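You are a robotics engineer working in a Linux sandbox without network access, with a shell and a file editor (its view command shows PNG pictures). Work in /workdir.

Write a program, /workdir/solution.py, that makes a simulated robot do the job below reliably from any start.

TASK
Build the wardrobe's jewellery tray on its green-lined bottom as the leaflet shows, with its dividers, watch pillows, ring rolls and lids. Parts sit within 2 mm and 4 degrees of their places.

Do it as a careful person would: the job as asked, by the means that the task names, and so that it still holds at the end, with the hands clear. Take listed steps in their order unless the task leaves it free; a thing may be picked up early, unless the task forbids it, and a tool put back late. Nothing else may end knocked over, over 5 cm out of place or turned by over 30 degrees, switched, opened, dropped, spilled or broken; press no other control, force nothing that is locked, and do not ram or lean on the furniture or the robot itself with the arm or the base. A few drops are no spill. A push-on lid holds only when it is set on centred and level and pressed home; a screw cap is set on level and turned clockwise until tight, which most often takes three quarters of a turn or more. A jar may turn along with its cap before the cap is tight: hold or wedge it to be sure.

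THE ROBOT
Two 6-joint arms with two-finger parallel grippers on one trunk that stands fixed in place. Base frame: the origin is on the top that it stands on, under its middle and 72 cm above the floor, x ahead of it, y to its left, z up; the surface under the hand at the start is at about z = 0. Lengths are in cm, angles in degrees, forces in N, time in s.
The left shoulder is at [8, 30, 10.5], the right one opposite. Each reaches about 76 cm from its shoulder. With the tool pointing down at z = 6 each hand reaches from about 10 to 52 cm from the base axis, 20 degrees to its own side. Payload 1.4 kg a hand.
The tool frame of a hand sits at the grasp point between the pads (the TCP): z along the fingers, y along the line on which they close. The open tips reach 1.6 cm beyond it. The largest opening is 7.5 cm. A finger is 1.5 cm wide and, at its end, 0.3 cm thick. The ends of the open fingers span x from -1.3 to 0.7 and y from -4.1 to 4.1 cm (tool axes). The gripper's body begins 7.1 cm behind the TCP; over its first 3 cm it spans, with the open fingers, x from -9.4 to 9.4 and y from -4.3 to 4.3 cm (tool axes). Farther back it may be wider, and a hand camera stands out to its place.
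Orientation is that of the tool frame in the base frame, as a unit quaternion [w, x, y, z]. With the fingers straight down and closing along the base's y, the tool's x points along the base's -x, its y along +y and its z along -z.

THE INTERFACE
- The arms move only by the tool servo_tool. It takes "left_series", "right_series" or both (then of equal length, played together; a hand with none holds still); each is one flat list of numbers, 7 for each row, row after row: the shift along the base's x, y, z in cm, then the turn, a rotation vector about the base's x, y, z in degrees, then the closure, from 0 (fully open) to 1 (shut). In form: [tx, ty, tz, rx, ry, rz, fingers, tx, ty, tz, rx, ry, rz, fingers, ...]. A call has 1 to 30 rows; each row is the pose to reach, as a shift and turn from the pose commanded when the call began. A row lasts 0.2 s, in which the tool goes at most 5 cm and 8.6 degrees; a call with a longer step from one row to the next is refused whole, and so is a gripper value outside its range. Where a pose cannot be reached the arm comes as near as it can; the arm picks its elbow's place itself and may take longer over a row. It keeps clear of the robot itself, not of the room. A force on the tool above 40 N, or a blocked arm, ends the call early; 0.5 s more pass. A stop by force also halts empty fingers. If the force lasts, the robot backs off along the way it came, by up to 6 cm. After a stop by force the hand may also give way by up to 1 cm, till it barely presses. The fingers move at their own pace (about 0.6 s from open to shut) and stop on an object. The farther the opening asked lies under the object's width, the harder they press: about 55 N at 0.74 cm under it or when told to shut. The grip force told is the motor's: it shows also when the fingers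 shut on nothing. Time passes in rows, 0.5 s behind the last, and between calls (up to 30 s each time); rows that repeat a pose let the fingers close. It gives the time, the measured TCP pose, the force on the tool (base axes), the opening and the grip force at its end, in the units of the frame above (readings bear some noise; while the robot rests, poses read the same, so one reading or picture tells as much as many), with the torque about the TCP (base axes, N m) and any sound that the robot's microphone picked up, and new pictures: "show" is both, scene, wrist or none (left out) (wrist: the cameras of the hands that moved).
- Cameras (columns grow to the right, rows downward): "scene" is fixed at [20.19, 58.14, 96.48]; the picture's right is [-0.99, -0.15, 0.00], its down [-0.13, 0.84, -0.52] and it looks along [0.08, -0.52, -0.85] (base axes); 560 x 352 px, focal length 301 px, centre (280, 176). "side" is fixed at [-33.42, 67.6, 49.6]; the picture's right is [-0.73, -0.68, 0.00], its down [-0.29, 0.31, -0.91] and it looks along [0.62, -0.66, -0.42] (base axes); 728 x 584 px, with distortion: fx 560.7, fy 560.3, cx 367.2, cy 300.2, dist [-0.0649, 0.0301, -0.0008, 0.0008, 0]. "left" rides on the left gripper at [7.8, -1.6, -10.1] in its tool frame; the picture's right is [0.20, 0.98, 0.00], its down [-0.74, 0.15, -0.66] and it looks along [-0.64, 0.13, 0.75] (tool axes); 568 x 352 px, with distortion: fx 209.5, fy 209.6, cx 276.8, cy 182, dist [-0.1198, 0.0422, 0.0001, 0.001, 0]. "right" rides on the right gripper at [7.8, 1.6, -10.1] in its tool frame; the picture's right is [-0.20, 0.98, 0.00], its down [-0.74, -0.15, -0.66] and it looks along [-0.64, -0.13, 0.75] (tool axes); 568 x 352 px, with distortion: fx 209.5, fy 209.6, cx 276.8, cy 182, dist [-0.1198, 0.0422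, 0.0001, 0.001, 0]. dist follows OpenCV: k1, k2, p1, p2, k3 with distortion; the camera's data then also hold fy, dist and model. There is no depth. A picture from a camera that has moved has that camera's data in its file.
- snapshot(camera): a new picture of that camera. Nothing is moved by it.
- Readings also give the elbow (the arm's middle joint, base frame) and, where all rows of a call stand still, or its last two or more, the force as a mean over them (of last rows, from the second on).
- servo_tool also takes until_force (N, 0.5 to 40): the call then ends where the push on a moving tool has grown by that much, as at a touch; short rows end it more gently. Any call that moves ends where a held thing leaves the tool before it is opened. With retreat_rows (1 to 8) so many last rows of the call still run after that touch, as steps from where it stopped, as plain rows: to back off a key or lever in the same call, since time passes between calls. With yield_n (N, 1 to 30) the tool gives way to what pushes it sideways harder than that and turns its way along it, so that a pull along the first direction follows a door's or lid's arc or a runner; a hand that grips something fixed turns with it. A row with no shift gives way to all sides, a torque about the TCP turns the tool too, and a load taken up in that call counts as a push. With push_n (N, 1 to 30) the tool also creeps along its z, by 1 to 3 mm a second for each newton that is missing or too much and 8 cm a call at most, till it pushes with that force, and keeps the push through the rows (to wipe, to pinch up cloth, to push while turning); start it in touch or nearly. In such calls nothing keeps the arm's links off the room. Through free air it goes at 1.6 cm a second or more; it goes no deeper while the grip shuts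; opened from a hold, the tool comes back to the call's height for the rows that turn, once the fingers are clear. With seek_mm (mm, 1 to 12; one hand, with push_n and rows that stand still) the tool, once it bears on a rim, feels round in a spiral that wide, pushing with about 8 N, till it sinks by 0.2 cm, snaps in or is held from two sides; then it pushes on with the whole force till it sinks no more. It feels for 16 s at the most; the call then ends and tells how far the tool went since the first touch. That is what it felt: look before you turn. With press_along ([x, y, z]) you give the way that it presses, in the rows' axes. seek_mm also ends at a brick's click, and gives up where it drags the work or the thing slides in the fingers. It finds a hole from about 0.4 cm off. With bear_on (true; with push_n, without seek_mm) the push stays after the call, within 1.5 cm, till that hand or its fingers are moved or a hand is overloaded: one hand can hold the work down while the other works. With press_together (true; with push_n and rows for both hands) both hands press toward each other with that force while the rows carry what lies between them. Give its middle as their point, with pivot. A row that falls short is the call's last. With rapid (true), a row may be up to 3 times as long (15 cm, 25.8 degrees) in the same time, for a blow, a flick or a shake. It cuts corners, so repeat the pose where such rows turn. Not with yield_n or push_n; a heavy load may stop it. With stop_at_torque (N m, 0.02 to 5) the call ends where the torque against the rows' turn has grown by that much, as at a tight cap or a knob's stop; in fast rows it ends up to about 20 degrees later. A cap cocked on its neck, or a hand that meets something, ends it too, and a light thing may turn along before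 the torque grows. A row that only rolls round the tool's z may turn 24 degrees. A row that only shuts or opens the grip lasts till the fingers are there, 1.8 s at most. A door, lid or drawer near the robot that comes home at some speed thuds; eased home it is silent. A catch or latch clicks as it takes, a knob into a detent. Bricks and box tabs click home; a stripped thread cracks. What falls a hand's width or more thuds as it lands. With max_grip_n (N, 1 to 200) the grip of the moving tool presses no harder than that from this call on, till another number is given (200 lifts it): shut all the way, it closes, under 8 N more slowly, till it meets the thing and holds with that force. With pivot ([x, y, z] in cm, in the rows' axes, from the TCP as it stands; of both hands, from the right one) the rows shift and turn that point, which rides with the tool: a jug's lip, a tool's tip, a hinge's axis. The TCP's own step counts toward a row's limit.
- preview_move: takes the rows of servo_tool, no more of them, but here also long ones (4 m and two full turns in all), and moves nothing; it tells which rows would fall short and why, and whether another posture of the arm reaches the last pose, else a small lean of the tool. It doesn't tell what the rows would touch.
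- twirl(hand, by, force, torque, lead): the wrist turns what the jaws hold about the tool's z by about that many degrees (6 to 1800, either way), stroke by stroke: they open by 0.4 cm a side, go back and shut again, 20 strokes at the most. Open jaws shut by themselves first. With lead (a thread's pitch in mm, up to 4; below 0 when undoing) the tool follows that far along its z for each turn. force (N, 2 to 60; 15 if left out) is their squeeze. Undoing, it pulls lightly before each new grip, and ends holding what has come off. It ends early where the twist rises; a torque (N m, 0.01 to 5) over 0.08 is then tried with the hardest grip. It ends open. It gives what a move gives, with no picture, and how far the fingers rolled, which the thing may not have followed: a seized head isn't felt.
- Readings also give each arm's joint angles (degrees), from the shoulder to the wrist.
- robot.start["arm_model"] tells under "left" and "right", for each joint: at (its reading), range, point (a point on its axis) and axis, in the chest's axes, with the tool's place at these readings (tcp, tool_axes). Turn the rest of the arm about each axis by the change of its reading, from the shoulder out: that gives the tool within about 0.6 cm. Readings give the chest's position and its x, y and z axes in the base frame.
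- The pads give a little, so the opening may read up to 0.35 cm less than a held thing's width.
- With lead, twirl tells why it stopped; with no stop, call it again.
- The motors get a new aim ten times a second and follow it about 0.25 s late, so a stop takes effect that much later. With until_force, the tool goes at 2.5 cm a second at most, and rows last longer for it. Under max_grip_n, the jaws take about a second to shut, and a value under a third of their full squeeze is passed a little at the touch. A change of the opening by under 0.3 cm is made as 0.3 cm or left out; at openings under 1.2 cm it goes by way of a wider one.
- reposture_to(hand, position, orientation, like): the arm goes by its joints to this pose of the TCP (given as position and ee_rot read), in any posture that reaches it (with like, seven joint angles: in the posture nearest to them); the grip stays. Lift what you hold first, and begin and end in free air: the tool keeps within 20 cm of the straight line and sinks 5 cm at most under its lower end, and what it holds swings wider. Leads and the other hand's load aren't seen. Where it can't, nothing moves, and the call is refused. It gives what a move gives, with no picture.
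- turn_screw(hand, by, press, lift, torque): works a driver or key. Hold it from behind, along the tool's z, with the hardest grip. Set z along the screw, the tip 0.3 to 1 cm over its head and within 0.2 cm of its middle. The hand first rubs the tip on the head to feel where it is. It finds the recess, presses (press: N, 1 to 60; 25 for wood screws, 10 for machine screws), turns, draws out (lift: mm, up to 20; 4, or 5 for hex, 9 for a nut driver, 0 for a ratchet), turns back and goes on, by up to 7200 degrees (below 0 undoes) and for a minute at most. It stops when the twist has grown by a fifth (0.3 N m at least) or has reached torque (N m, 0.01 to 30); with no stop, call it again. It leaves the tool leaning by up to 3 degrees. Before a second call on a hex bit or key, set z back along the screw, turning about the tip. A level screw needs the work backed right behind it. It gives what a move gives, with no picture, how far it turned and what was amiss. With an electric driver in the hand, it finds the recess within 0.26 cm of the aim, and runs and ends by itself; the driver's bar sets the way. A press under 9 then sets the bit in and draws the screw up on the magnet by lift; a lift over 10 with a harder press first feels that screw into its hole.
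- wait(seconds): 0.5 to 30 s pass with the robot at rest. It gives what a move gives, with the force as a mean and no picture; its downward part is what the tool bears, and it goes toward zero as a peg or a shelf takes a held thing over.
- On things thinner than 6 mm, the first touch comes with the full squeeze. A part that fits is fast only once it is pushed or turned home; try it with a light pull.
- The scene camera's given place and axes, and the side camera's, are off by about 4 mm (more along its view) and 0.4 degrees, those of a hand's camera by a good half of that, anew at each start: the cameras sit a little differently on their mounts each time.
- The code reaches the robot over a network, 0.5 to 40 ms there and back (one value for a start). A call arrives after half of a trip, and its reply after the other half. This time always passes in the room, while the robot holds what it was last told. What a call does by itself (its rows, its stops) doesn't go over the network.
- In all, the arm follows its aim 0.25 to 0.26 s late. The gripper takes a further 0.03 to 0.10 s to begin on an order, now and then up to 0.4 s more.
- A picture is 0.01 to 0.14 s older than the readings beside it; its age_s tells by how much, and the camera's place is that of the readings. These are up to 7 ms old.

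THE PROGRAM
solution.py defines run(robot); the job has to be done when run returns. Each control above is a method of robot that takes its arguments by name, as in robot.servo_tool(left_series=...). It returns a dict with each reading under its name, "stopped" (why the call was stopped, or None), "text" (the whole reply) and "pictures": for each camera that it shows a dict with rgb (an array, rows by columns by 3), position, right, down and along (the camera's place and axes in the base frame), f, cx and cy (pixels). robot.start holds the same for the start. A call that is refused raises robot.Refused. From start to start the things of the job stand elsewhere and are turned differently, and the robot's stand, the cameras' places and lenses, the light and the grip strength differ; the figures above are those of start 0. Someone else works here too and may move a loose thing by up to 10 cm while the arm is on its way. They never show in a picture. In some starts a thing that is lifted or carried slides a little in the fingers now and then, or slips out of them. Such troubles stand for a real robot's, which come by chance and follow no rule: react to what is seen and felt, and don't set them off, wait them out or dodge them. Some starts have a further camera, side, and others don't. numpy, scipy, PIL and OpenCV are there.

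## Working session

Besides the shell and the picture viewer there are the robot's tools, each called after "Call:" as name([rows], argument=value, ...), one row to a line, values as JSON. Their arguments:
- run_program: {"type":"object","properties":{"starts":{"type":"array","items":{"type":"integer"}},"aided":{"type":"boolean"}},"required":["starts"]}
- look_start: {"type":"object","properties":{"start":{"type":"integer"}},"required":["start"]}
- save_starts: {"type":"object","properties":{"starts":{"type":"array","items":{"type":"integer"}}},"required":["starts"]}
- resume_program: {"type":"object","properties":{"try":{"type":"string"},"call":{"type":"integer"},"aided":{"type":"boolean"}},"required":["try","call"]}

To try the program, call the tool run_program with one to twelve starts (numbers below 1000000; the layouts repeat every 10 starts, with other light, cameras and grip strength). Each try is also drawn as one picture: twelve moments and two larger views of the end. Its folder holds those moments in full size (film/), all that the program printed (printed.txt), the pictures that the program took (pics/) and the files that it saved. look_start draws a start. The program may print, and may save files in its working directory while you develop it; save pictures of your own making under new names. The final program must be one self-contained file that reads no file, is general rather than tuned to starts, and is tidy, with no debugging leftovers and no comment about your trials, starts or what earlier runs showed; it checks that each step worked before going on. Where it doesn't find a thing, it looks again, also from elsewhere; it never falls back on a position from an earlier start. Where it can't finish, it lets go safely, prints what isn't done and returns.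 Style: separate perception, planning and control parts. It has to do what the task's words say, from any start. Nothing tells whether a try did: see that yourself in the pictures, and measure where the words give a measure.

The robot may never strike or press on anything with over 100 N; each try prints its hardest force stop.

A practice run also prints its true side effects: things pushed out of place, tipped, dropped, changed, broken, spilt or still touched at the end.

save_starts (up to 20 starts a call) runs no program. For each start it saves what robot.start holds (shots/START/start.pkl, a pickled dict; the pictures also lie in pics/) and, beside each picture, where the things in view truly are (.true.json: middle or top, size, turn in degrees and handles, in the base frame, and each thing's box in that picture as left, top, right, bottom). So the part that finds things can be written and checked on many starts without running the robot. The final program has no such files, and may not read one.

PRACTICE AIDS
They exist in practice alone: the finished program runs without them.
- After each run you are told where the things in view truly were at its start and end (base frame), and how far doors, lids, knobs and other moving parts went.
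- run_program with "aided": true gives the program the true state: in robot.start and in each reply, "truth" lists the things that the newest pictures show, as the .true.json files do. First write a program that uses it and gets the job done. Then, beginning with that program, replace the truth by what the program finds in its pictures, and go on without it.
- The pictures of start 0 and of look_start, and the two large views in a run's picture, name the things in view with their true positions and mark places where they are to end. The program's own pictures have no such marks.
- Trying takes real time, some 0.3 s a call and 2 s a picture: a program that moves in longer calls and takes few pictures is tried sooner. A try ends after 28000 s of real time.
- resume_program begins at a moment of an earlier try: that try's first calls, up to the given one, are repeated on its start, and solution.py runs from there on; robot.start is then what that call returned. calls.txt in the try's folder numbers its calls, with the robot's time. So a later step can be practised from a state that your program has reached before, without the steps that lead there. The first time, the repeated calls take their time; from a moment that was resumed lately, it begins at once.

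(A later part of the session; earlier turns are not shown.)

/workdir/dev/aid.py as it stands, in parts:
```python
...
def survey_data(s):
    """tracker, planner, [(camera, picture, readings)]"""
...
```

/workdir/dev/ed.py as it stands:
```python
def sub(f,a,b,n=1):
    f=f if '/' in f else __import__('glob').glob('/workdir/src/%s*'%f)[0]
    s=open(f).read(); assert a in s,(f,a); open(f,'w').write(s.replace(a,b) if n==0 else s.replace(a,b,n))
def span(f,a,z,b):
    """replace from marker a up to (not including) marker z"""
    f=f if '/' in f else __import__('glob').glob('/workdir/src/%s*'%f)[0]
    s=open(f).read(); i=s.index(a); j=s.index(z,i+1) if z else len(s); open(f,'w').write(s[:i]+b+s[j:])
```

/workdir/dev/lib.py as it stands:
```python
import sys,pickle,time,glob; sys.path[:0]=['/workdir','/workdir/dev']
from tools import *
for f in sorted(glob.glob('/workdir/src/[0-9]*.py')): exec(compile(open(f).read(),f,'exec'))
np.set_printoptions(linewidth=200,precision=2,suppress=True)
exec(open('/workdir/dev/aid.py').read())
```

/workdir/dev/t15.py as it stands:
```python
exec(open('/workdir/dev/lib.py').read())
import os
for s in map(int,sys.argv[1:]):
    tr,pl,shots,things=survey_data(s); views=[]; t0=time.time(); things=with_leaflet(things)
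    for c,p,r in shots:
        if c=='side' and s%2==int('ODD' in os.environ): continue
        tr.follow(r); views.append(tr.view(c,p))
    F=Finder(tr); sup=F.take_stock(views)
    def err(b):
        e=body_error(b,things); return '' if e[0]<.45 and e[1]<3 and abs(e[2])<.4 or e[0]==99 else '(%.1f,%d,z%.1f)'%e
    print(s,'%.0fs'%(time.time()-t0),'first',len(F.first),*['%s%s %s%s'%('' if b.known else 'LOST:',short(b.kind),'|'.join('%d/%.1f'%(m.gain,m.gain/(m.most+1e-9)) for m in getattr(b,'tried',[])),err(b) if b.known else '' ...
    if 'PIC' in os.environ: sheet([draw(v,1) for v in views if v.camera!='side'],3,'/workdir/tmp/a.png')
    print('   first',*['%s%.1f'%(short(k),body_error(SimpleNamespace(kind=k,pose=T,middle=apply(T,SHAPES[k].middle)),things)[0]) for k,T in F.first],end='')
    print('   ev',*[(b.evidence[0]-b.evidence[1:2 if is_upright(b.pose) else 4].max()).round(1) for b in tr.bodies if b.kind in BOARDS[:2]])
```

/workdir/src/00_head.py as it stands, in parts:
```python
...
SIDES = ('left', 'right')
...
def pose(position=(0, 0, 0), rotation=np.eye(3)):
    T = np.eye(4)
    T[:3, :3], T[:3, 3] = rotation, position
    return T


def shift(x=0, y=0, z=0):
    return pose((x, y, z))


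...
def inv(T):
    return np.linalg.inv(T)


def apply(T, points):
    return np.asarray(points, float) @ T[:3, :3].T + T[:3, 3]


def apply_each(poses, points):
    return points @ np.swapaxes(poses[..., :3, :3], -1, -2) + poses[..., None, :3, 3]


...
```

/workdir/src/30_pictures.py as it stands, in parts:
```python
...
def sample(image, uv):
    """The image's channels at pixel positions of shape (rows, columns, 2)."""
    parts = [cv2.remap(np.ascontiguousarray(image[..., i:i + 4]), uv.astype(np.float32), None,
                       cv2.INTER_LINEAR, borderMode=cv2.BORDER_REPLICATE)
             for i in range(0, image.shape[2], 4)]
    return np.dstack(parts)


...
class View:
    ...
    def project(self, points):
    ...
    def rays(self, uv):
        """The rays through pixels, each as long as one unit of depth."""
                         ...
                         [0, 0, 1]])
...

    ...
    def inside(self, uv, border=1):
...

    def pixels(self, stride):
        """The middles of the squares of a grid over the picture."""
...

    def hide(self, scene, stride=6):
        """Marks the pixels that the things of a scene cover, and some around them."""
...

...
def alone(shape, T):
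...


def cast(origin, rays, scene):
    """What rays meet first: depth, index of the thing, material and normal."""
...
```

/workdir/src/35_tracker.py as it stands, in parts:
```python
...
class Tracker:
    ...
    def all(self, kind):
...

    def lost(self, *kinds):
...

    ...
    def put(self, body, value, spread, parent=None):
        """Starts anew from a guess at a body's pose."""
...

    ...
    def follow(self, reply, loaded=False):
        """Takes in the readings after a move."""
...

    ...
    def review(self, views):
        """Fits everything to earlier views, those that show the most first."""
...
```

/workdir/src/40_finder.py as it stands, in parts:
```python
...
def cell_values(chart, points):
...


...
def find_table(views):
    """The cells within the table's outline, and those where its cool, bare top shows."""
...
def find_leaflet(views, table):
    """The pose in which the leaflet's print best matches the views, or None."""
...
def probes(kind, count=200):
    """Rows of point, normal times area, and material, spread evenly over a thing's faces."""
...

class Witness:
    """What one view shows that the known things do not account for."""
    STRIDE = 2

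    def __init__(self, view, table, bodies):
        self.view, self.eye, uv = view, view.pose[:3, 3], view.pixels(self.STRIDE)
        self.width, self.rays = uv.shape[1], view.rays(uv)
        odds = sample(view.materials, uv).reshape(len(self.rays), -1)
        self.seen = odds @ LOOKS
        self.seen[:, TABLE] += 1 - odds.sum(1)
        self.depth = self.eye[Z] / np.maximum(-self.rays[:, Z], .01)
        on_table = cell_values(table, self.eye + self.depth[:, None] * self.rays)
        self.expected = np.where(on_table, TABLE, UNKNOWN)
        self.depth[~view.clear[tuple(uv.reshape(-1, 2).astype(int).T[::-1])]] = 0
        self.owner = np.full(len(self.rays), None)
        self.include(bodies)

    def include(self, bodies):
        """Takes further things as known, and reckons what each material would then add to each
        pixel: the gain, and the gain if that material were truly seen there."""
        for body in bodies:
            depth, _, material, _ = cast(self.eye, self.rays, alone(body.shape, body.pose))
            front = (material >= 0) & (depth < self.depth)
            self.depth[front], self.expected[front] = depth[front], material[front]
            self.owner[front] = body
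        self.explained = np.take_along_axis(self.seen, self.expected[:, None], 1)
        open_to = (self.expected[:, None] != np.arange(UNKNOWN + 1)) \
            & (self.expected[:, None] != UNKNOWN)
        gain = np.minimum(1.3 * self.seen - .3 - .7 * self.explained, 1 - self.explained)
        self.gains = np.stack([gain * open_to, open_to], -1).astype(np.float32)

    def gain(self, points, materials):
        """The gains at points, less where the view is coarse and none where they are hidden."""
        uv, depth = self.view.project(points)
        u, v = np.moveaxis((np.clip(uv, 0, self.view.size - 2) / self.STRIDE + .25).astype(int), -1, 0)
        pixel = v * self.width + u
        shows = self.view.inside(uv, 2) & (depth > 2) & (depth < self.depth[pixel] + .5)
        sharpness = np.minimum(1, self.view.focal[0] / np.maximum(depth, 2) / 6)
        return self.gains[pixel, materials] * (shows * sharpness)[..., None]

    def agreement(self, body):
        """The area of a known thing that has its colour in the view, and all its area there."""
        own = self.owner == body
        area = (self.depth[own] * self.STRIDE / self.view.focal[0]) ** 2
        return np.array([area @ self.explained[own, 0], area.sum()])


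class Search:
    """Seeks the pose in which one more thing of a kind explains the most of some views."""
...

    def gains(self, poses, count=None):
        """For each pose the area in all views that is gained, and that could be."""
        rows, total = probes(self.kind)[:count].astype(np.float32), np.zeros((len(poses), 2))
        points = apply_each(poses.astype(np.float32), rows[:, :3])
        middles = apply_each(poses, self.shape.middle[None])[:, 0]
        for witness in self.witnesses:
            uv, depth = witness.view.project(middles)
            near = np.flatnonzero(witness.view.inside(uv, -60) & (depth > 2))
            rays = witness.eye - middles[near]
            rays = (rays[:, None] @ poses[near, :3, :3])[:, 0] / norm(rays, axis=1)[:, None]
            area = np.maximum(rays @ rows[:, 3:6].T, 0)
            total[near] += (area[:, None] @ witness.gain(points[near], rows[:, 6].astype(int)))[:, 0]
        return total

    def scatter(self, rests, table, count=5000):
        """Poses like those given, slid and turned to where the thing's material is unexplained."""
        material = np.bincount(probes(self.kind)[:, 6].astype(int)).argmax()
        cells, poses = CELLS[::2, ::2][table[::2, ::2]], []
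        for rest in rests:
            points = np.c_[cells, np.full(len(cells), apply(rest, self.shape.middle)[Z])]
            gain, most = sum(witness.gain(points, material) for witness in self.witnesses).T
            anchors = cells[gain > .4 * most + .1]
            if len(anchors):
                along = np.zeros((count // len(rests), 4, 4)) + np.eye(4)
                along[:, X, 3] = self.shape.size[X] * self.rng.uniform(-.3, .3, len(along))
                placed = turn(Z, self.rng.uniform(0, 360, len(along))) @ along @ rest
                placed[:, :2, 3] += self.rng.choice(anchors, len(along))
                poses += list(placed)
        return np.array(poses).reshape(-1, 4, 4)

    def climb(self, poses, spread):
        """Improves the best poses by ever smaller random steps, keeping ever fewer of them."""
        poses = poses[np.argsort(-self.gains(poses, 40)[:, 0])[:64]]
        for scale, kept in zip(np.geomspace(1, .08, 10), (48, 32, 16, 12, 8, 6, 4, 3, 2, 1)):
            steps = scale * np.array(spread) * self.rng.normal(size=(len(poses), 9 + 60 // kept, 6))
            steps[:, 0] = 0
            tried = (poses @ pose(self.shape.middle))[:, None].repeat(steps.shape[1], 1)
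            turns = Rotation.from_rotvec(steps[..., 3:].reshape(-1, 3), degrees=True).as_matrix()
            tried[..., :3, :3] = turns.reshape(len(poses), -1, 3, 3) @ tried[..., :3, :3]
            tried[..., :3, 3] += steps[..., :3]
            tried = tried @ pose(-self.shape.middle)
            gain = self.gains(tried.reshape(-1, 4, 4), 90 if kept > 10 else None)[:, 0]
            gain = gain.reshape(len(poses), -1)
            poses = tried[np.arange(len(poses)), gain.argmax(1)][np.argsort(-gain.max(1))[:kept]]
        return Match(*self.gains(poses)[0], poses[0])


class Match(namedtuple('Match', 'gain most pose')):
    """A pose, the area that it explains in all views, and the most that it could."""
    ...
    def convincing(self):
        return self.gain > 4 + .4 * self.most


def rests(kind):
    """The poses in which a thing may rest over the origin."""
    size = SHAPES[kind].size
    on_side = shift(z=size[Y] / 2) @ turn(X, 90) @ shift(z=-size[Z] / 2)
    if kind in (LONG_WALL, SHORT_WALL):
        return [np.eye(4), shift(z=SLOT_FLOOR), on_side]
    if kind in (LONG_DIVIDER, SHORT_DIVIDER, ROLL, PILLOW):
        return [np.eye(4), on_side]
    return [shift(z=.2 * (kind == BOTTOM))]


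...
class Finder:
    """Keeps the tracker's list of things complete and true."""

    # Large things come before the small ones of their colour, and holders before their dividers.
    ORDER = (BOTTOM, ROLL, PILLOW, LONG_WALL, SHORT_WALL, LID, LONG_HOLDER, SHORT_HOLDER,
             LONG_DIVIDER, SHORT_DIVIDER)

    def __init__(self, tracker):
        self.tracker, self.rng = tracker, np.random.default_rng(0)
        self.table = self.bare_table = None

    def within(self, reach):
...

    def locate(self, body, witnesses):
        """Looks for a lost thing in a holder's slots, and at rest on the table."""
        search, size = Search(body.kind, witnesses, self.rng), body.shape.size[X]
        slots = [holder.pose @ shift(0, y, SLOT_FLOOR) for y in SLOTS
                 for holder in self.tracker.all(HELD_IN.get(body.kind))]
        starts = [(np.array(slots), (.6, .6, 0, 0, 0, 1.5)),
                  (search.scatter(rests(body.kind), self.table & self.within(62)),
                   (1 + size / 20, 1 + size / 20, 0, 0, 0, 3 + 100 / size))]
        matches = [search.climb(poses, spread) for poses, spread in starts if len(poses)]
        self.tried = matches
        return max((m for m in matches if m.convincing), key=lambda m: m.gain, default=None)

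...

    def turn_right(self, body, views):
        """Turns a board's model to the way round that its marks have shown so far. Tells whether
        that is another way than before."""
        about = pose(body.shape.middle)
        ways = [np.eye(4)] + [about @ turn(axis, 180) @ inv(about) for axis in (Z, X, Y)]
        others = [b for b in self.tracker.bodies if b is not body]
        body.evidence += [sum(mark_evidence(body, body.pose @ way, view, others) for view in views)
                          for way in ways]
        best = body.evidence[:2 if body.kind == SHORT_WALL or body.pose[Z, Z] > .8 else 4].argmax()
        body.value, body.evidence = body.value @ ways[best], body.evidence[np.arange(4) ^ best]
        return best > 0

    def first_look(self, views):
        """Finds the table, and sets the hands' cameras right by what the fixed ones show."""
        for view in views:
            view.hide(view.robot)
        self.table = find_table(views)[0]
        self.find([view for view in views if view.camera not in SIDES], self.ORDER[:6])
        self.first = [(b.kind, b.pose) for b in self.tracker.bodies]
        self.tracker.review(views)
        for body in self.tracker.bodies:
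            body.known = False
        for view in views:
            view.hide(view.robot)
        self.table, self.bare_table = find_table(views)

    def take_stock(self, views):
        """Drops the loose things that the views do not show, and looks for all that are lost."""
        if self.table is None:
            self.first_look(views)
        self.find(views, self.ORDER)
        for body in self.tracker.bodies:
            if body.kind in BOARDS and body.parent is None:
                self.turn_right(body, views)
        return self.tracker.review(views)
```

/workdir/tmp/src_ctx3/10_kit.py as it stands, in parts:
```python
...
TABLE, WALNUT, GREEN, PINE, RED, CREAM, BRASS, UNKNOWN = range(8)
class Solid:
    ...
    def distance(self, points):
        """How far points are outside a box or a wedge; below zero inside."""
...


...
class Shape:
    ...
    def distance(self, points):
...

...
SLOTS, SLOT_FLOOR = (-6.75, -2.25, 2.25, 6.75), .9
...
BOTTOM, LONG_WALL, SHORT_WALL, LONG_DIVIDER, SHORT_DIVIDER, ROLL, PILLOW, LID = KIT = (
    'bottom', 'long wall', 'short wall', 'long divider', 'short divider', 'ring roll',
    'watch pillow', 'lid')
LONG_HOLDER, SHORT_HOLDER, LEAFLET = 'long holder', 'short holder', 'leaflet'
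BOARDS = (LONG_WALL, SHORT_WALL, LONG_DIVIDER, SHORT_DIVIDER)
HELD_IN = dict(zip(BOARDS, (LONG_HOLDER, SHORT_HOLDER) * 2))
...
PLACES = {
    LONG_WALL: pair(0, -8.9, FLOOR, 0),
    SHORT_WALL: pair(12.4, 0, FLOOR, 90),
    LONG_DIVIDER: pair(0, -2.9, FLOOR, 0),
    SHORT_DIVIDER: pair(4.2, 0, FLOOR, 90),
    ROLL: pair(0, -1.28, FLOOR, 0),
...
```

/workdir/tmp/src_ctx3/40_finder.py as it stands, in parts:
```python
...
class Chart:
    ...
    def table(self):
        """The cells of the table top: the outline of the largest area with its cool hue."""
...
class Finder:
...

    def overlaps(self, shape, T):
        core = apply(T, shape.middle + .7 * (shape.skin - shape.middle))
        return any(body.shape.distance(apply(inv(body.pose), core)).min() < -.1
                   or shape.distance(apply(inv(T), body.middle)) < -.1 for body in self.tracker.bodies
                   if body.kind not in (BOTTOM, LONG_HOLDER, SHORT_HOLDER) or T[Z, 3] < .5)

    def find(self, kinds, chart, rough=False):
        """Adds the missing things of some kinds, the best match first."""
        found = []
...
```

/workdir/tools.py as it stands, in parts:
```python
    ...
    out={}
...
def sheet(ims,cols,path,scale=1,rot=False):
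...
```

View /workdir/tmp/a.png

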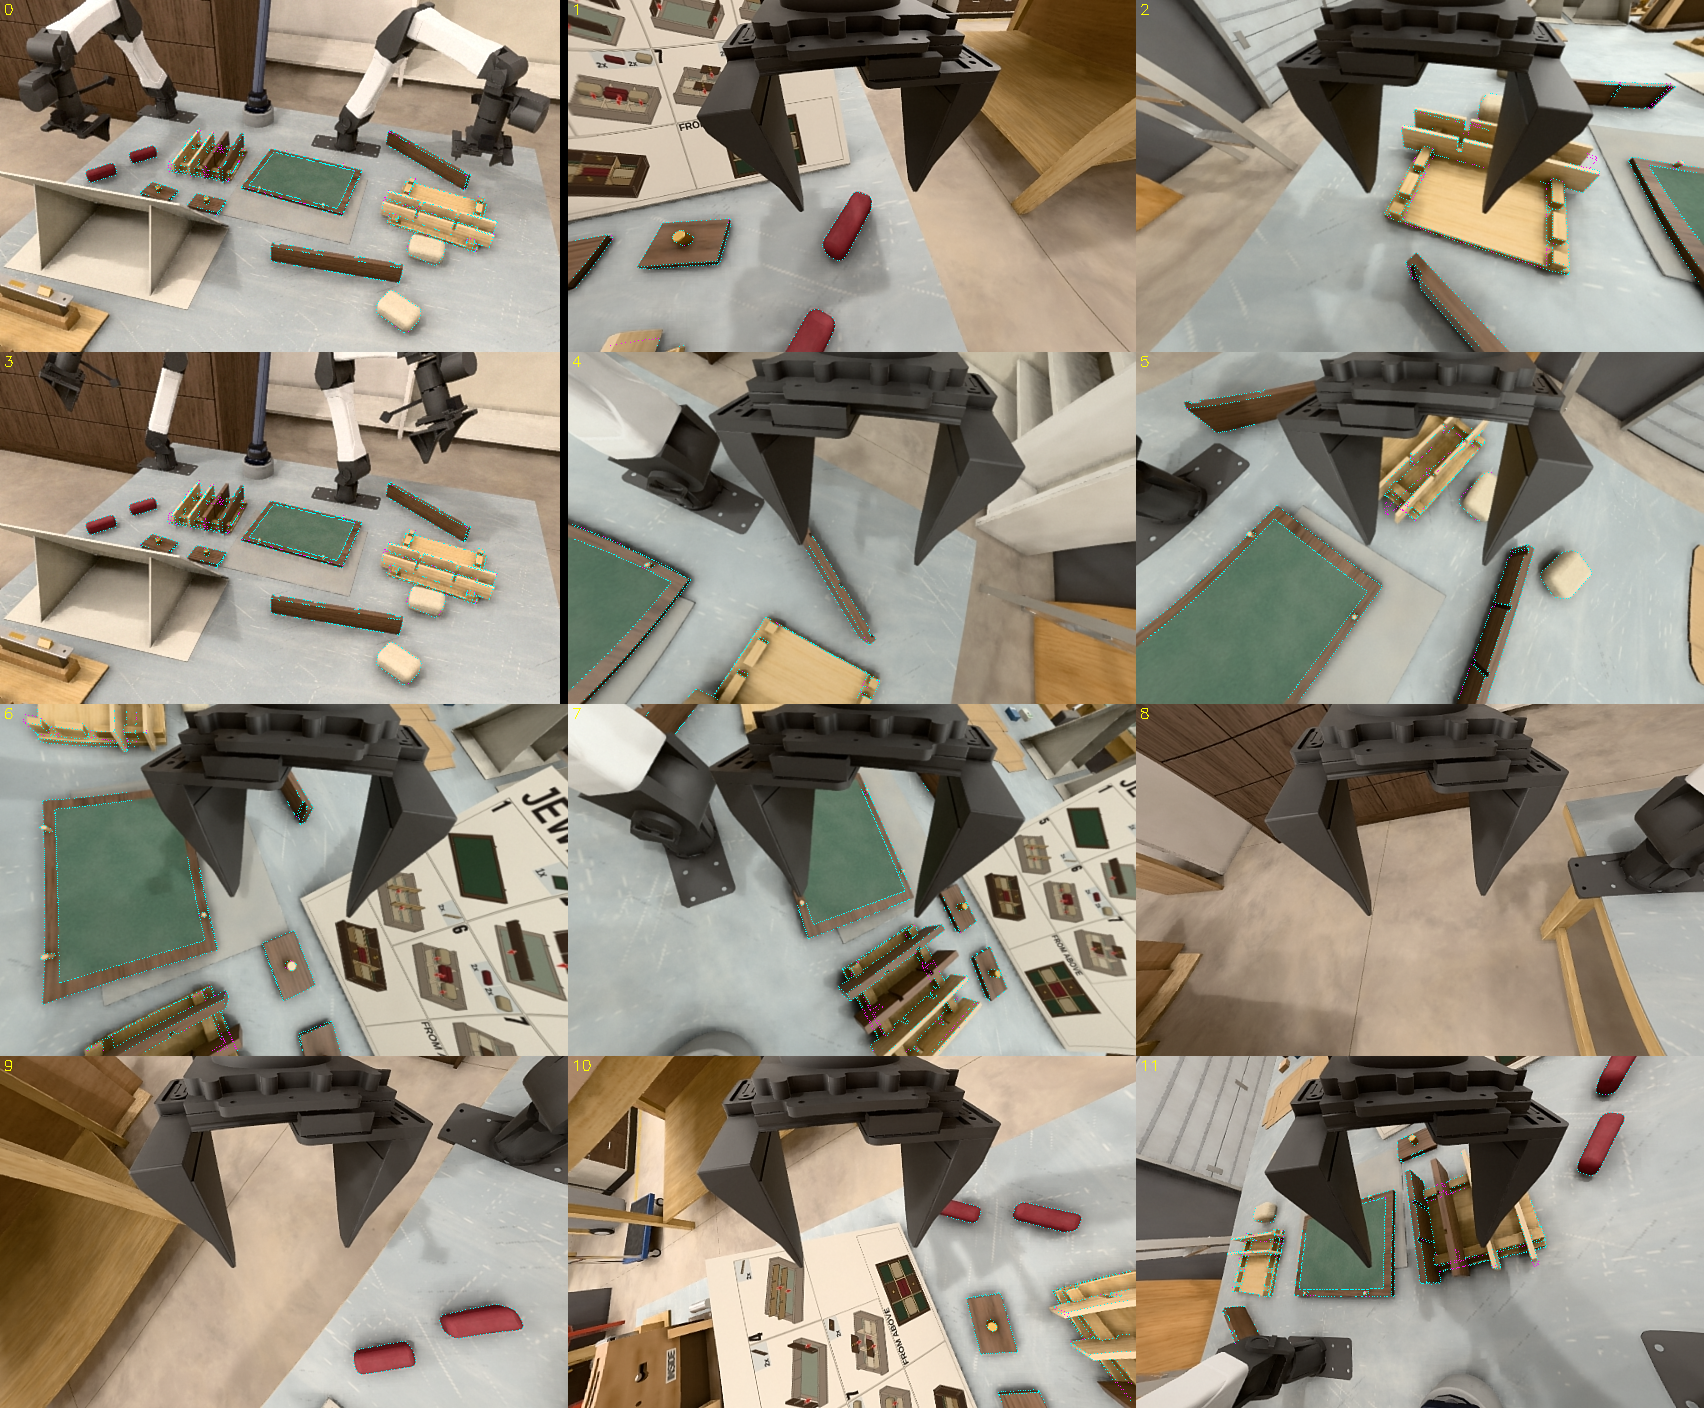

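```bash
cd /workdir && python - <<'EOF'
exec(open('dev/ed.py').read())
span('40','class Witness','    def gain(self, points','''class Witness:
    """What one view shows that the known things do not account for; the view's pose may be off
    by some slack, in pixels."""
    STRIDE = 2

    def __init__(self, view, table, bodies, slack):
        self.view, self.eye, uv = view, view.pose[:3, 3], view.pixels(self.STRIDE)
        self.width, self.rays = uv.shape[1], view.rays(uv)
        odds = sample(view.materials, uv)
        seen = odds @ LOOKS
        seen[..., TABLE] += 1 - odds.sum(2)
        nearby = ndimage.maximum_filter(seen, (1 + slack, 1 + slack, 1))
        self.seen, self.nearby = (a.reshape(len(self.rays), -1) for a in (seen, nearby))
        self.depth = self.eye[Z] / np.maximum(-self.rays[:, Z], .01)
        on_table = cell_values(table, self.eye + self.depth[:, None] * self.rays)
        self.expected = np.where(on_table, TABLE, UNKNOWN)
        self.depth[~view.clear[tuple(uv.reshape(-1, 2).astype(int).T[::-1])]] = 0
        self.owner = np.full(len(self.rays), None)
        self.include(bodies)

    def include(self, bodies):
        """Takes further things as known, and reckons what each material would then add to each
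        pixel: the gain, and the gain if that material were truly seen there."""
        for body in bodies:
            depth, _, material, _ = cast(self.eye, self.rays, alone(body.shape, body.pose))
            front = (material >= 0) & (depth < self.depth)
            self.depth[front], self.expected[front] = depth[front], material[front]
            self.owner[front] = body
        explained = np.take_along_axis(self.seen, self.expected[:, None], 1)
        gain = (.7 * self.seen + .3 * self.nearby) * (1 - .7 * explained) \\
            - (1 - self.nearby) * (.3 + 2.7 * explained)
        counts = (self.expected[:, None] != np.arange(UNKNOWN + 1)) \\
            & (self.expected[:, None] != UNKNOWN)
        self.gains = np.stack([gain * counts, counts], -1).astype(np.float32)

''')
sub('40','area @ self.explained[own, 0]','area @ self.nearby[own, self.expected[own]]')
sub('40','self.gain > 4 + .4 * self.most','self.gain > 3 + .3 * self.most')
span('40','    # Large things come','    def __init__(self, tracker)','''    LANDMARKS = (BOTTOM, ROLL, PILLOW, LONG_HOLDER, SHORT_HOLDER)

''')
span('40','    def locate(','    def turn_right','''    def locate(self, body, witnesses, slotted):
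        """Looks for a lost thing in a holder's slots, or at rest on the table."""
        search, size = Search(body.kind, witnesses, self.rng), body.shape.size[X]
        if slotted:
            spread = (.3, .3, 0, 0, 0, 1)
            poses = np.array([holder.pose @ shift(0, y, SLOT_FLOOR) for y in SLOTS
                              for holder in self.tracker.all(HELD_IN[body.kind])])
        else:
            spread = (1 + size / 20, 1 + size / 20, 0, 0, 0, 3 + 100 / size)
            poses = search.scatter(rests(body.kind), self.table & self.within(62))
        match = search.climb(poses, spread) if len(poses) else Match(0, 0, None)
        body.tried = getattr(body, 'tried', []) + [match]
        return match.pose if match.convincing else None

    def find(self, views, kinds, rough=False):
        """Looks for the lost things of some kinds, large ones before small ones of their colour."""
        self.hide_robot(views)
        witnesses = [Witness(view, self.table & self.within(72), self.tracker.bodies,
                             14 if rough and view.camera in SIDES else 2) for view in views]
        for kind, slotted in [(k, True) for k in kinds if k in BOARDS] + [(k, False) for k in kinds]:
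            for body in self.tracker.lost(kind):
                if (T := self.locate(body, witnesses, slotted)) is None:
                    break
                doubt, uneven = 1 if rough else .4, .2 if kind == BOTTOM else .03
                self.tracker.put(body, T, (doubt, doubt, uneven, 4 * uneven, 4 * uneven,
                                           doubt * (3 + 50 / body.shape.size[X])))
                for witness in witnesses:
                    witness.include([body])

    def hide_robot(self, views):
        for view in views:
            view.hide(view.robot)

''')
span('40','    def first_look(',None,'''    def first_look(self, views):
        """Finds the table and some landmarks roughly, and sets the cameras right by them."""
        for rough in (True, False):
            self.hide_robot(views)
            self.table, self.bare_table = find_table(views)
            for body in self.tracker.bodies:
                body.known = False
            if (T := find_leaflet(views, self.table)) is not None:
                self.tracker.put(*self.tracker.lost(LEAFLET), T, (1, 1, 0, 0, 0, 3))
            self.find(views, self.LANDMARKS, rough)
            if rough: self.first = [(b.kind, b.pose) for b in self.tracker.bodies]
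            self.tracker.review(views)

    def take_stock(self, views):
        """Drops the loose things that the views do not show, and looks for all that are lost."""
        if self.table is None:
            self.first_look(views)
        self.find(views, self.LANDMARKS + BOARDS + (LID,))
        for body in self.tracker.bodies:
            if body.kind in BOARDS and body.parent is None:
                self.turn_right(body, views)
        return self.tracker.review(views)
''')
sub('40','''    if kind in (LONG_WALL, SHORT_WALL):
        return [np.eye(4), shift(z=SLOT_FLOOR), on_side]
    if kind in (LONG_DIVIDER, SHORT_DIVIDER, ROLL, PILLOW):
''','''    if kind in (*BOARDS, ROLL, PILLOW):
''')
EOF
(PIC=1 python dev/t15.py 48 45 > tmp/o1 2>&1 &  python dev/t15.py 49 46 > tmp/o2 2>&1; wait; cat tmp/o1 tmp/o2)
```

```text
48 35s first 8 bbo 1362/0.9|1452/0.9(0.7,0,z0.1) lwa -628/-2.2|252/0.9(0.6,0,z-0.0) lwa 218/0.9(0.7,0,z-0.1) swa 121/0.8(0.9,0,z-0.1) swa 94/0.7(0.9,0,z-0.1) ldi 56/1.0(0.6,0,z-0.0) ldi 43/0.9(0.6,0,z-0.0) sdi 27/0.9(0.9,0,z-0.0) sdi 16/0.8(0.7,0,z-0.0) rro 74/0.6|77/0.7(0.9,0,z-0.0) rro 72/0.6|78/0.7(1.0,0,z-0.0) wpi 108/0.9|109/0.9(0.5,0,z-0.0) wpi 93/0.8|92/0.8(0.5,0,z0.0) lli 145/0.8(0.8,0,z0.0) lli 127/0.9(0.7,0,z0.0) lho 916/0.9|925/1.0(0.5,0,z0.0) sho 451/0.7|392/0.6(0.9,0,z-0.1) lle (2.6,5,z0.0)
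   first bbo0.4 rro0.7 rro0.9 wpi0.2 wpi0.7 lho0.9 sho0.6 lle1.8   ev 18.4 7.8 4.8 5.2
45 53s first 8 bbo 1469/0.8|1773/0.9 lwa 250/0.9 lwa 9/0.3|358/0.9 swa 123/0.9 swa 66/0.9 ldi 77/0.8 ldi 46/0.9(0.5,0,z-0.0) sdi 36/0.8 sdi 10/0.8 rro 55/0.6|63/0.7 rro 38/0.4|59/0.6 wpi 120/0.6|114/0.8 wpi 116/0.7|68/0.3 lli 89/0.8 lli 67/0.6 lho 931/0.8|1005/0.8 sho 409/0.6|385/0.6 lle (0.7,4,z0.0)
   first bbo0.8 rro0.7 rro0.4 wpi1.2 wpi0.9 lho0.8 sho1.2 lle0.7   ev 12.4 28.2 7.5 4.0
49 42s first 8 bbo 1341/0.8|1537/0.9 lwa 202/0.9 lwa 10/0.4 swa 196/0.9 swa 8/0.1|242/0.8(15.1,112,z-2.7) ldi 35/0.9 ldi 31/0.9 sdi 29/0.9 sdi 24/0.8 rro 83/0.6|98/0.7 rro 75/0.5|98/0.7 wpi 126/0.8|145/0.8 wpi 114/0.7|140/0.8 lli 36/0.4(69.6,17,z0.0) lli 28/0.9(61.5,13,z0.0) lho 690/0.8|789/0.8 sho 613/0.7|613/0.7 lle (0.8,3,z0.0)
   first bbo0.6 rro0.8 rro0.2 wpi0.7 wpi0.8 lho1.3 sho1.0 lle1.1   ev 7.7 5.8 2.8 -0.2
46 40s first 8 bbo 1485/0.9|27/0.3|32/0.5(85.1,11,z-0.1) lwa 160/0.9 lwa 3/0.3|162/0.9(0.3,179,z0.0) swa 85/0.8 swa 55/0.8 ldi 25/0.8 ldi 18/0.6 sdi 7/0.9 sdi 6/0.9 rro 76/0.7|78/0.8 rro 69/0.7|72/0.8 wpi 95/0.6|54/0.4(0.3,6,z-0.0) wpi 87/0.6|19/0.4(82.9,9,z0.0) lli 178/0.9 lli 110/0.9 lho 524/0.7|486/0.7 sho 437/0.8|401/0.8 lle (1.0,2,z0.0)
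   first bbo0.3 rro0.3 rro0.4 wpi0.2 wpi0.6 lho0.5 sho0.0 lle0.7   ev 4.0 0.2 3.8 1.4
```

```bash
cd /workdir && python - <<'EOF'
exec(open('dev/ed.py').read())
span('40','        """Takes further things as known','        for body in bodies','''        """Takes further things as known. Then reckons for each pixel what speaks for each material
        being there, what speaks against it, and whether the pixel can tell."""
''')
span('40','        gain = (.7 * self.seen','    def gain(self, points','''        pro = (.7 * self.seen + .3 * self.nearby) * (1 - .7 * explained)
        contra = (1 - self.nearby) * (.3 + 2.7 * explained)
        tells = (self.expected[:, None] != np.arange(UNKNOWN + 1)) \\
            & (self.expected[:, None] != UNKNOWN)
        self.gains = np.stack([pro * tells, contra * tells, tells], -1).astype(np.float32)

''')
span('40','    def gains(self, poses','        points = apply_each(poses.astype','''    def gains(self, poses, which=slice(None)):
        """For each pose the areas in all views that speak for it, against it, and that can tell."""
        rows, total = probes(self.kind)[which].astype(np.float32), np.zeros((len(poses), 3))
''')
sub('40','gain, most = sum(','pro, contra, _ = sum(')
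sub('40','cells[gain > .4 * most + .1]','cells[pro > .5 * contra + .2]')
sub('40','poses[np.argsort(-self.gains(poses, 40)[:, 0])[:64]]','poses[np.argsort(self.gains(poses, slice(40)) @ (-1, .15, 0))[:64]]')
sub('40','''            gain = self.gains(tried.reshape(-1, 4, 4), 90 if kept > 10 else None)[:, 0]
            gain = gain.reshape(len(poses), -1)
''','''            gain = self.gains(tried.reshape(-1, 4, 4), slice(90 if kept > 10 else None))
            gain = gain.reshape(len(poses), -1, 3) @ (1, -min(1, .25 / scale), 0)
''')
sub('40','''        return Match(*self.gains(poses)[0], poses[0])
''','''        pro, contra, most = self.gains(poses)[0]
        if self.kind == LID and self.gains(poses, probes(LID)[:, 6] == BRASS)[0] @ (1, 0, -.25) < 0:
            pro = 0
        return Match(pro - contra, most, poses[0])
''')
sub('40','''            poses = np.array([holder.pose @ shift(0, y, SLOT_FLOOR) for y in SLOTS
                              for holder in self.tracker.all(HELD_IN[body.kind])])
''','''            poses = [holder.pose @ shift(0, y, SLOT_FLOOR) for y in SLOTS
                     for holder in self.tracker.all(HELD_IN[body.kind])]
            poses = np.array([T for T in poses if not self.overlaps(body.shape, T)])
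''')
sub('40','return match.pose if match.convincing else None','return match.pose if match.convincing and not self.overlaps(body.shape, match.pose) else None')
sub('40','    def locate(','''    def overlaps(self, shape, T):
        """Whether a shape in a pose would stand in the way of a known thing."""
        core = apply(T, shape.middle + .7 * (shape.skin - shape.middle))
        return any(body.shape.distance(apply(inv(body.pose), core)).min() < -.1
                   or shape.distance(apply(inv(T), body.middle)) < 1 for body in self.tracker.bodies
                   if body.kind in PLACES or T[Z, 3] < .5 and body.kind != BOTTOM)

    def locate(''')
sub('40','self.LANDMARKS + BOARDS + (LID,)','self.LANDMARKS + (LID,) + BOARDS')
sub('dev/t15.py',"e[0]<.45","e[0]<.7")
EOF
(PIC=1 python dev/t15.py 40 41 42 43 49 > tmp/o1 2>&1 &  python dev/t15.py 44 45 46 47 48 > tmp/o2 2>&1; wait; cat tmp/o1 tmp/o2)
```

```text
40 49s first 8 bbo 961/0.8|985/0.9 lwa 180/0.8 lwa 148/0.8 swa 108/0.8 swa 79/0.7 ldi 42/0.9 ldi 21/0.8(1.2,0,z0.0) sdi 20/0.7 sdi 15/0.8 rro 47/0.6|43/0.6 rro 43/0.6|48/0.8 wpi 137/0.7|127/0.7 wpi 74/0.7|60/0.6 lli 119/0.9 lli 80/0.8 lho 858/0.7|723/0.6 sho 598/0.8|519/0.7 lle 
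   first bbo0.8 rro0.6 rro0.3 wpi0.8 wpi0.5 lho2.0 sho0.4 lle0.7   ev 3.3 3.2 0.5 2.9
41 52s first 8 bbo 940/0.8|985/0.9 lwa 197/0.9 lwa -368/-2.3|91/0.8 swa 261/0.9 swa 112/0.5 ldi 37/0.8 ldi 28/0.9 sdi 56/0.9 sdi 51/0.9 rro 50/0.5|75/0.7 rro 44/0.4|72/0.7 wpi 141/0.6|121/0.6(0.3,13,z0.6) wpi 96/0.6|116/0.8 lli 129/0.8 lli 112/0.8 lho 659/0.8|670/0.8 sho 546/0.6|517/0.6 lle (2.7,3,z0.0)
   first bbo0.8 rro0.4 rro0.3 wpi1.0 wpi1.7 lho1.3 sho0.6 lle1.3   ev 7.4 5.9 12.7 11.9
42 67s first 8 bbo 1433/0.9|1560/0.9 lwa 193/0.7 lwa -312/-1.7|213/0.9 swa 92/0.8 swa 86/0.9 ldi 38/0.9 ldi 28/0.8 sdi 26/0.8 sdi 20/0.8 rro 58/0.6|60/0.7 rro 55/0.6|59/0.7 wpi 81/0.7|82/0.6 wpi 83/0.7|58/0.6(0.3,7,z0.6) lli 101/0.8 lli 75/0.9 lho 668/0.8|692/0.8 sho 578/0.8|529/0.7 lle (1.0,1,z0.0)
   first bbo0.4 rro0.7 rro0.6 wpi0.5 wpi0.6 lho0.2 sho0.7 lle1.0   ev 13.8 9.1 8.9 6.1
43 43s first 8 bbo 1269/0.8|1423/0.9 lwa 201/0.9 lwa -368/-2.0|435/0.9 swa 108/0.8 swa 93/0.8 ldi 50/0.9(0.8,0,z0.0) ldi 28/0.8 sdi 22/0.8 sdi 21/0.7 rro 78/0.7|75/0.6 rro 78/0.7|73/0.6 wpi 141/0.8|157/0.8 wpi 121/0.9|120/0.9 LOST:lli -36/-0.2 LOST:lli  lho 905/0.8|903/0.8 sho 585/0.8|573/0.8 lle (0.9,2,z0.0)
   first bbo0.4 rro0.4 rro0.2 wpi0.2 wpi0.6 lho0.0 sho0.9 lle0.8   ev 8.5 17.3 2.5 1.0
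49 50s first 8 bbo 1344/0.8|1515/0.9 lwa 200/0.9 lwa -347/-2.2|118/0.9 swa 194/0.9 LOST:swa 21/0.1|88/0.8 ldi 33/0.9 ldi 31/0.9 sdi 29/0.9 sdi 22/0.8 rro 81/0.5|89/0.6 rro 74/0.5|96/0.7 wpi 114/0.7|143/0.8 wpi 127/0.8|140/0.8 lli 162/0.9 lli 151/0.9 lho 683/0.8|779/0.8 sho 612/0.7|615/0.7 lle (0.8,5,z0.0)
   first bbo0.5 rro0.3 rro0.1 wpi0.8 wpi0.6 lho2.4 sho0.9 lle1.1   ev 9.7 5.3 1.6
44 49s first 7 bbo 864/0.7|971/0.9(0.8,0,z-0.0) lwa 170/0.9 lwa 121/0.8 swa 119/0.9 swa 82/0.6 ldi 28/0.7(0.8,0,z-0.0) ldi 20/0.8 sdi 14/0.8 sdi 12/0.7 rro 69/0.6|81/0.7(0.7,0,z-0.3) rro 0/-0.0|41/0.5(0.5,6,z-0.3) wpi 76/0.7|83/0.8(0.6,1,z0.6) wpi 63/0.7|80/0.8(0.7,9,z0.6) lli 99/0.8(0.7,1,z-0.0) lli 85/0.9 lho 573/0.7|557/0.7 sho 442/0.6|415/0.6 lle 
   first bbo0.3 rro1.6 wpi0.5 wpi1.3 lho0.8 sho0.4 lle0.5   ev 9.0 7.3 4.6 2.2
45 54s first 8 bbo 1447/0.8|1740/0.9 lwa 248/0.9 lwa -451/-2.2|357/0.9 swa 126/0.9 swa 65/0.9 ldi 77/0.8 ldi 45/0.9 sdi 36/0.8 sdi 12/0.8 rro 56/0.6|63/0.6 rro 37/0.4|60/0.6 wpi 120/0.6|113/0.8 wpi 114/0.7|66/0.3 lli 87/0.8 LOST:lli -41/-0.3 lho 932/0.8|1002/0.8 sho 406/0.6|387/0.6 lle (0.7,4,z0.0)
   first bbo0.5 rro0.7 rro0.5 wpi1.3 wpi0.9 lho0.8 sho1.1 lle0.7   ev 12.7 29.9 7.5 3.9
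46 66s first 8 bbo 1491/0.9|1557/0.9 lwa 158/0.9 lwa -148/-1.2|165/0.9(0.2,179,z0.0) swa 88/0.8 swa 55/0.8 ldi 27/0.9 ldi 22/0.7 sdi 7/0.8 sdi 6/0.9 rro 75/0.7|75/0.8 rro 69/0.7|61/0.6 wpi 95/0.6|45/0.3(0.9,7,z0.6) LOST:wpi 87/0.6|32/0.2|26/0.2 lli 182/0.9 lli 111/0.9 lho 524/0.7|481/0.7 sho 436/0.8|402/0.8 lle (1.0,2,z0.0)
   first bbo0.2 rro0.3 rro0.4 wpi0.1 wpi0.7 lho0.3 sho0.2 lle0.7   ev 4.0 0.4 3.7 0.7
47 49s first 8 bbo 1446/0.9|1475/0.9 lwa 287/0.8 lwa -685/-2.6|250/0.9 swa 191/0.9 swa 85/0.5 ldi 62/0.9 ldi 43/0.9 sdi 57/0.9 sdi 17/0.9 rro 71/0.6|65/0.5 rro 60/0.7|61/0.8 wpi 176/0.8|189/0.9 wpi 128/0.8|132/0.9 lli 164/0.8 lli 147/0.9 lho 897/0.9|868/0.8 sho 496/0.6|434/0.6 lle (1.0,3,z0.0)
   first bbo0.4 rro0.9 rro0.8 wpi0.4 wpi0.4 lho0.3 sho0.5 lle0.7   ev 18.2 12.3 6.9 7.1
48 42s first 8 bbo 1366/0.9|1457/0.9 lwa -637/-2.3|256/0.9 lwa 219/0.9 swa 121/0.8 swa 93/0.7 ldi 54/0.9 ldi 44/0.9 sdi 27/0.9 sdi 16/0.8 rro 74/0.6|81/0.7 rro 72/0.6|81/0.7(0.7,0,z-0.0) wpi 107/0.9|108/0.8 wpi 94/0.8|76/0.7(0.5,13,z0.6) lli 148/0.8 lli 130/0.8 lho 915/0.9|915/1.0 sho 450/0.7|395/0.7 lle (2.6,5,z0.0)
   first bbo0.5 rro0.7 rro1.1 wpi0.3 wpi0.6 lho1.0 sho0.6 lle1.8   ev 16.4 9.8 5.8 5.2
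```

```bash
cd /workdir && cat > dev/t20.py <<'EOF'
exec(open('/workdir/dev/lib.py').read())
# crops round a true thing: picture and material classes
s=int(sys.argv[1]); name=sys.argv[2]; tr,pl,shots,things=survey_data(s); rows=[]
PAL=np.array([(180,200,220),(90,45,20),(0,150,60),(240,200,90),(220,0,30),(255,255,255),(255,140,0),(0,0,0)],np.float32)
cs=[np.array(t['centre']) for t in things if name in t['name']]; c0=cs[0]
a=[];b=[]
for c,p,r in shots:
    tr.follow(r); v=tr.view(c,p); uv,d=v.project(c0[None])
    if d[0]>0 and v.inside(uv,5)[0]:
        m=(v.materials@PAL+(1-v.materials.sum(2,keepdims=True))*(255,0,255)).astype(np.uint8); h=int(16*v.focal[0]/d[0])
        for L,im in ((a,v.rgb.astype(np.uint8)),(b,m)): L.append(cv2.resize(cv2.getRectSubPix(im,(2*h,2*h),tuple(map(float,uv[0]))),(200,200),interpolation=cv2.INTER_NEAREST))
sheet(a+b,len(a),'/workdir/tmp/%s.png'%sys.argv[3])
EOF
python dev/t20.py 46 pillow a; python dev/t20.py 49 "short tray" b; python - <<'EOF'
import cv2,numpy as np
a,b=cv2.imread('/workdir/tmp/a.png'),cv2.imread('/workdir/tmp/b.png'); w=max(a.shape[1],b.shape[1])
cv2.imwrite('/workdir/tmp/a.png',np.vstack([np.pad(i,((0,0),(0,w-i.shape[1]),(0,0))) for i in (a,b)]))
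EOF
```

```text
(no output)
```

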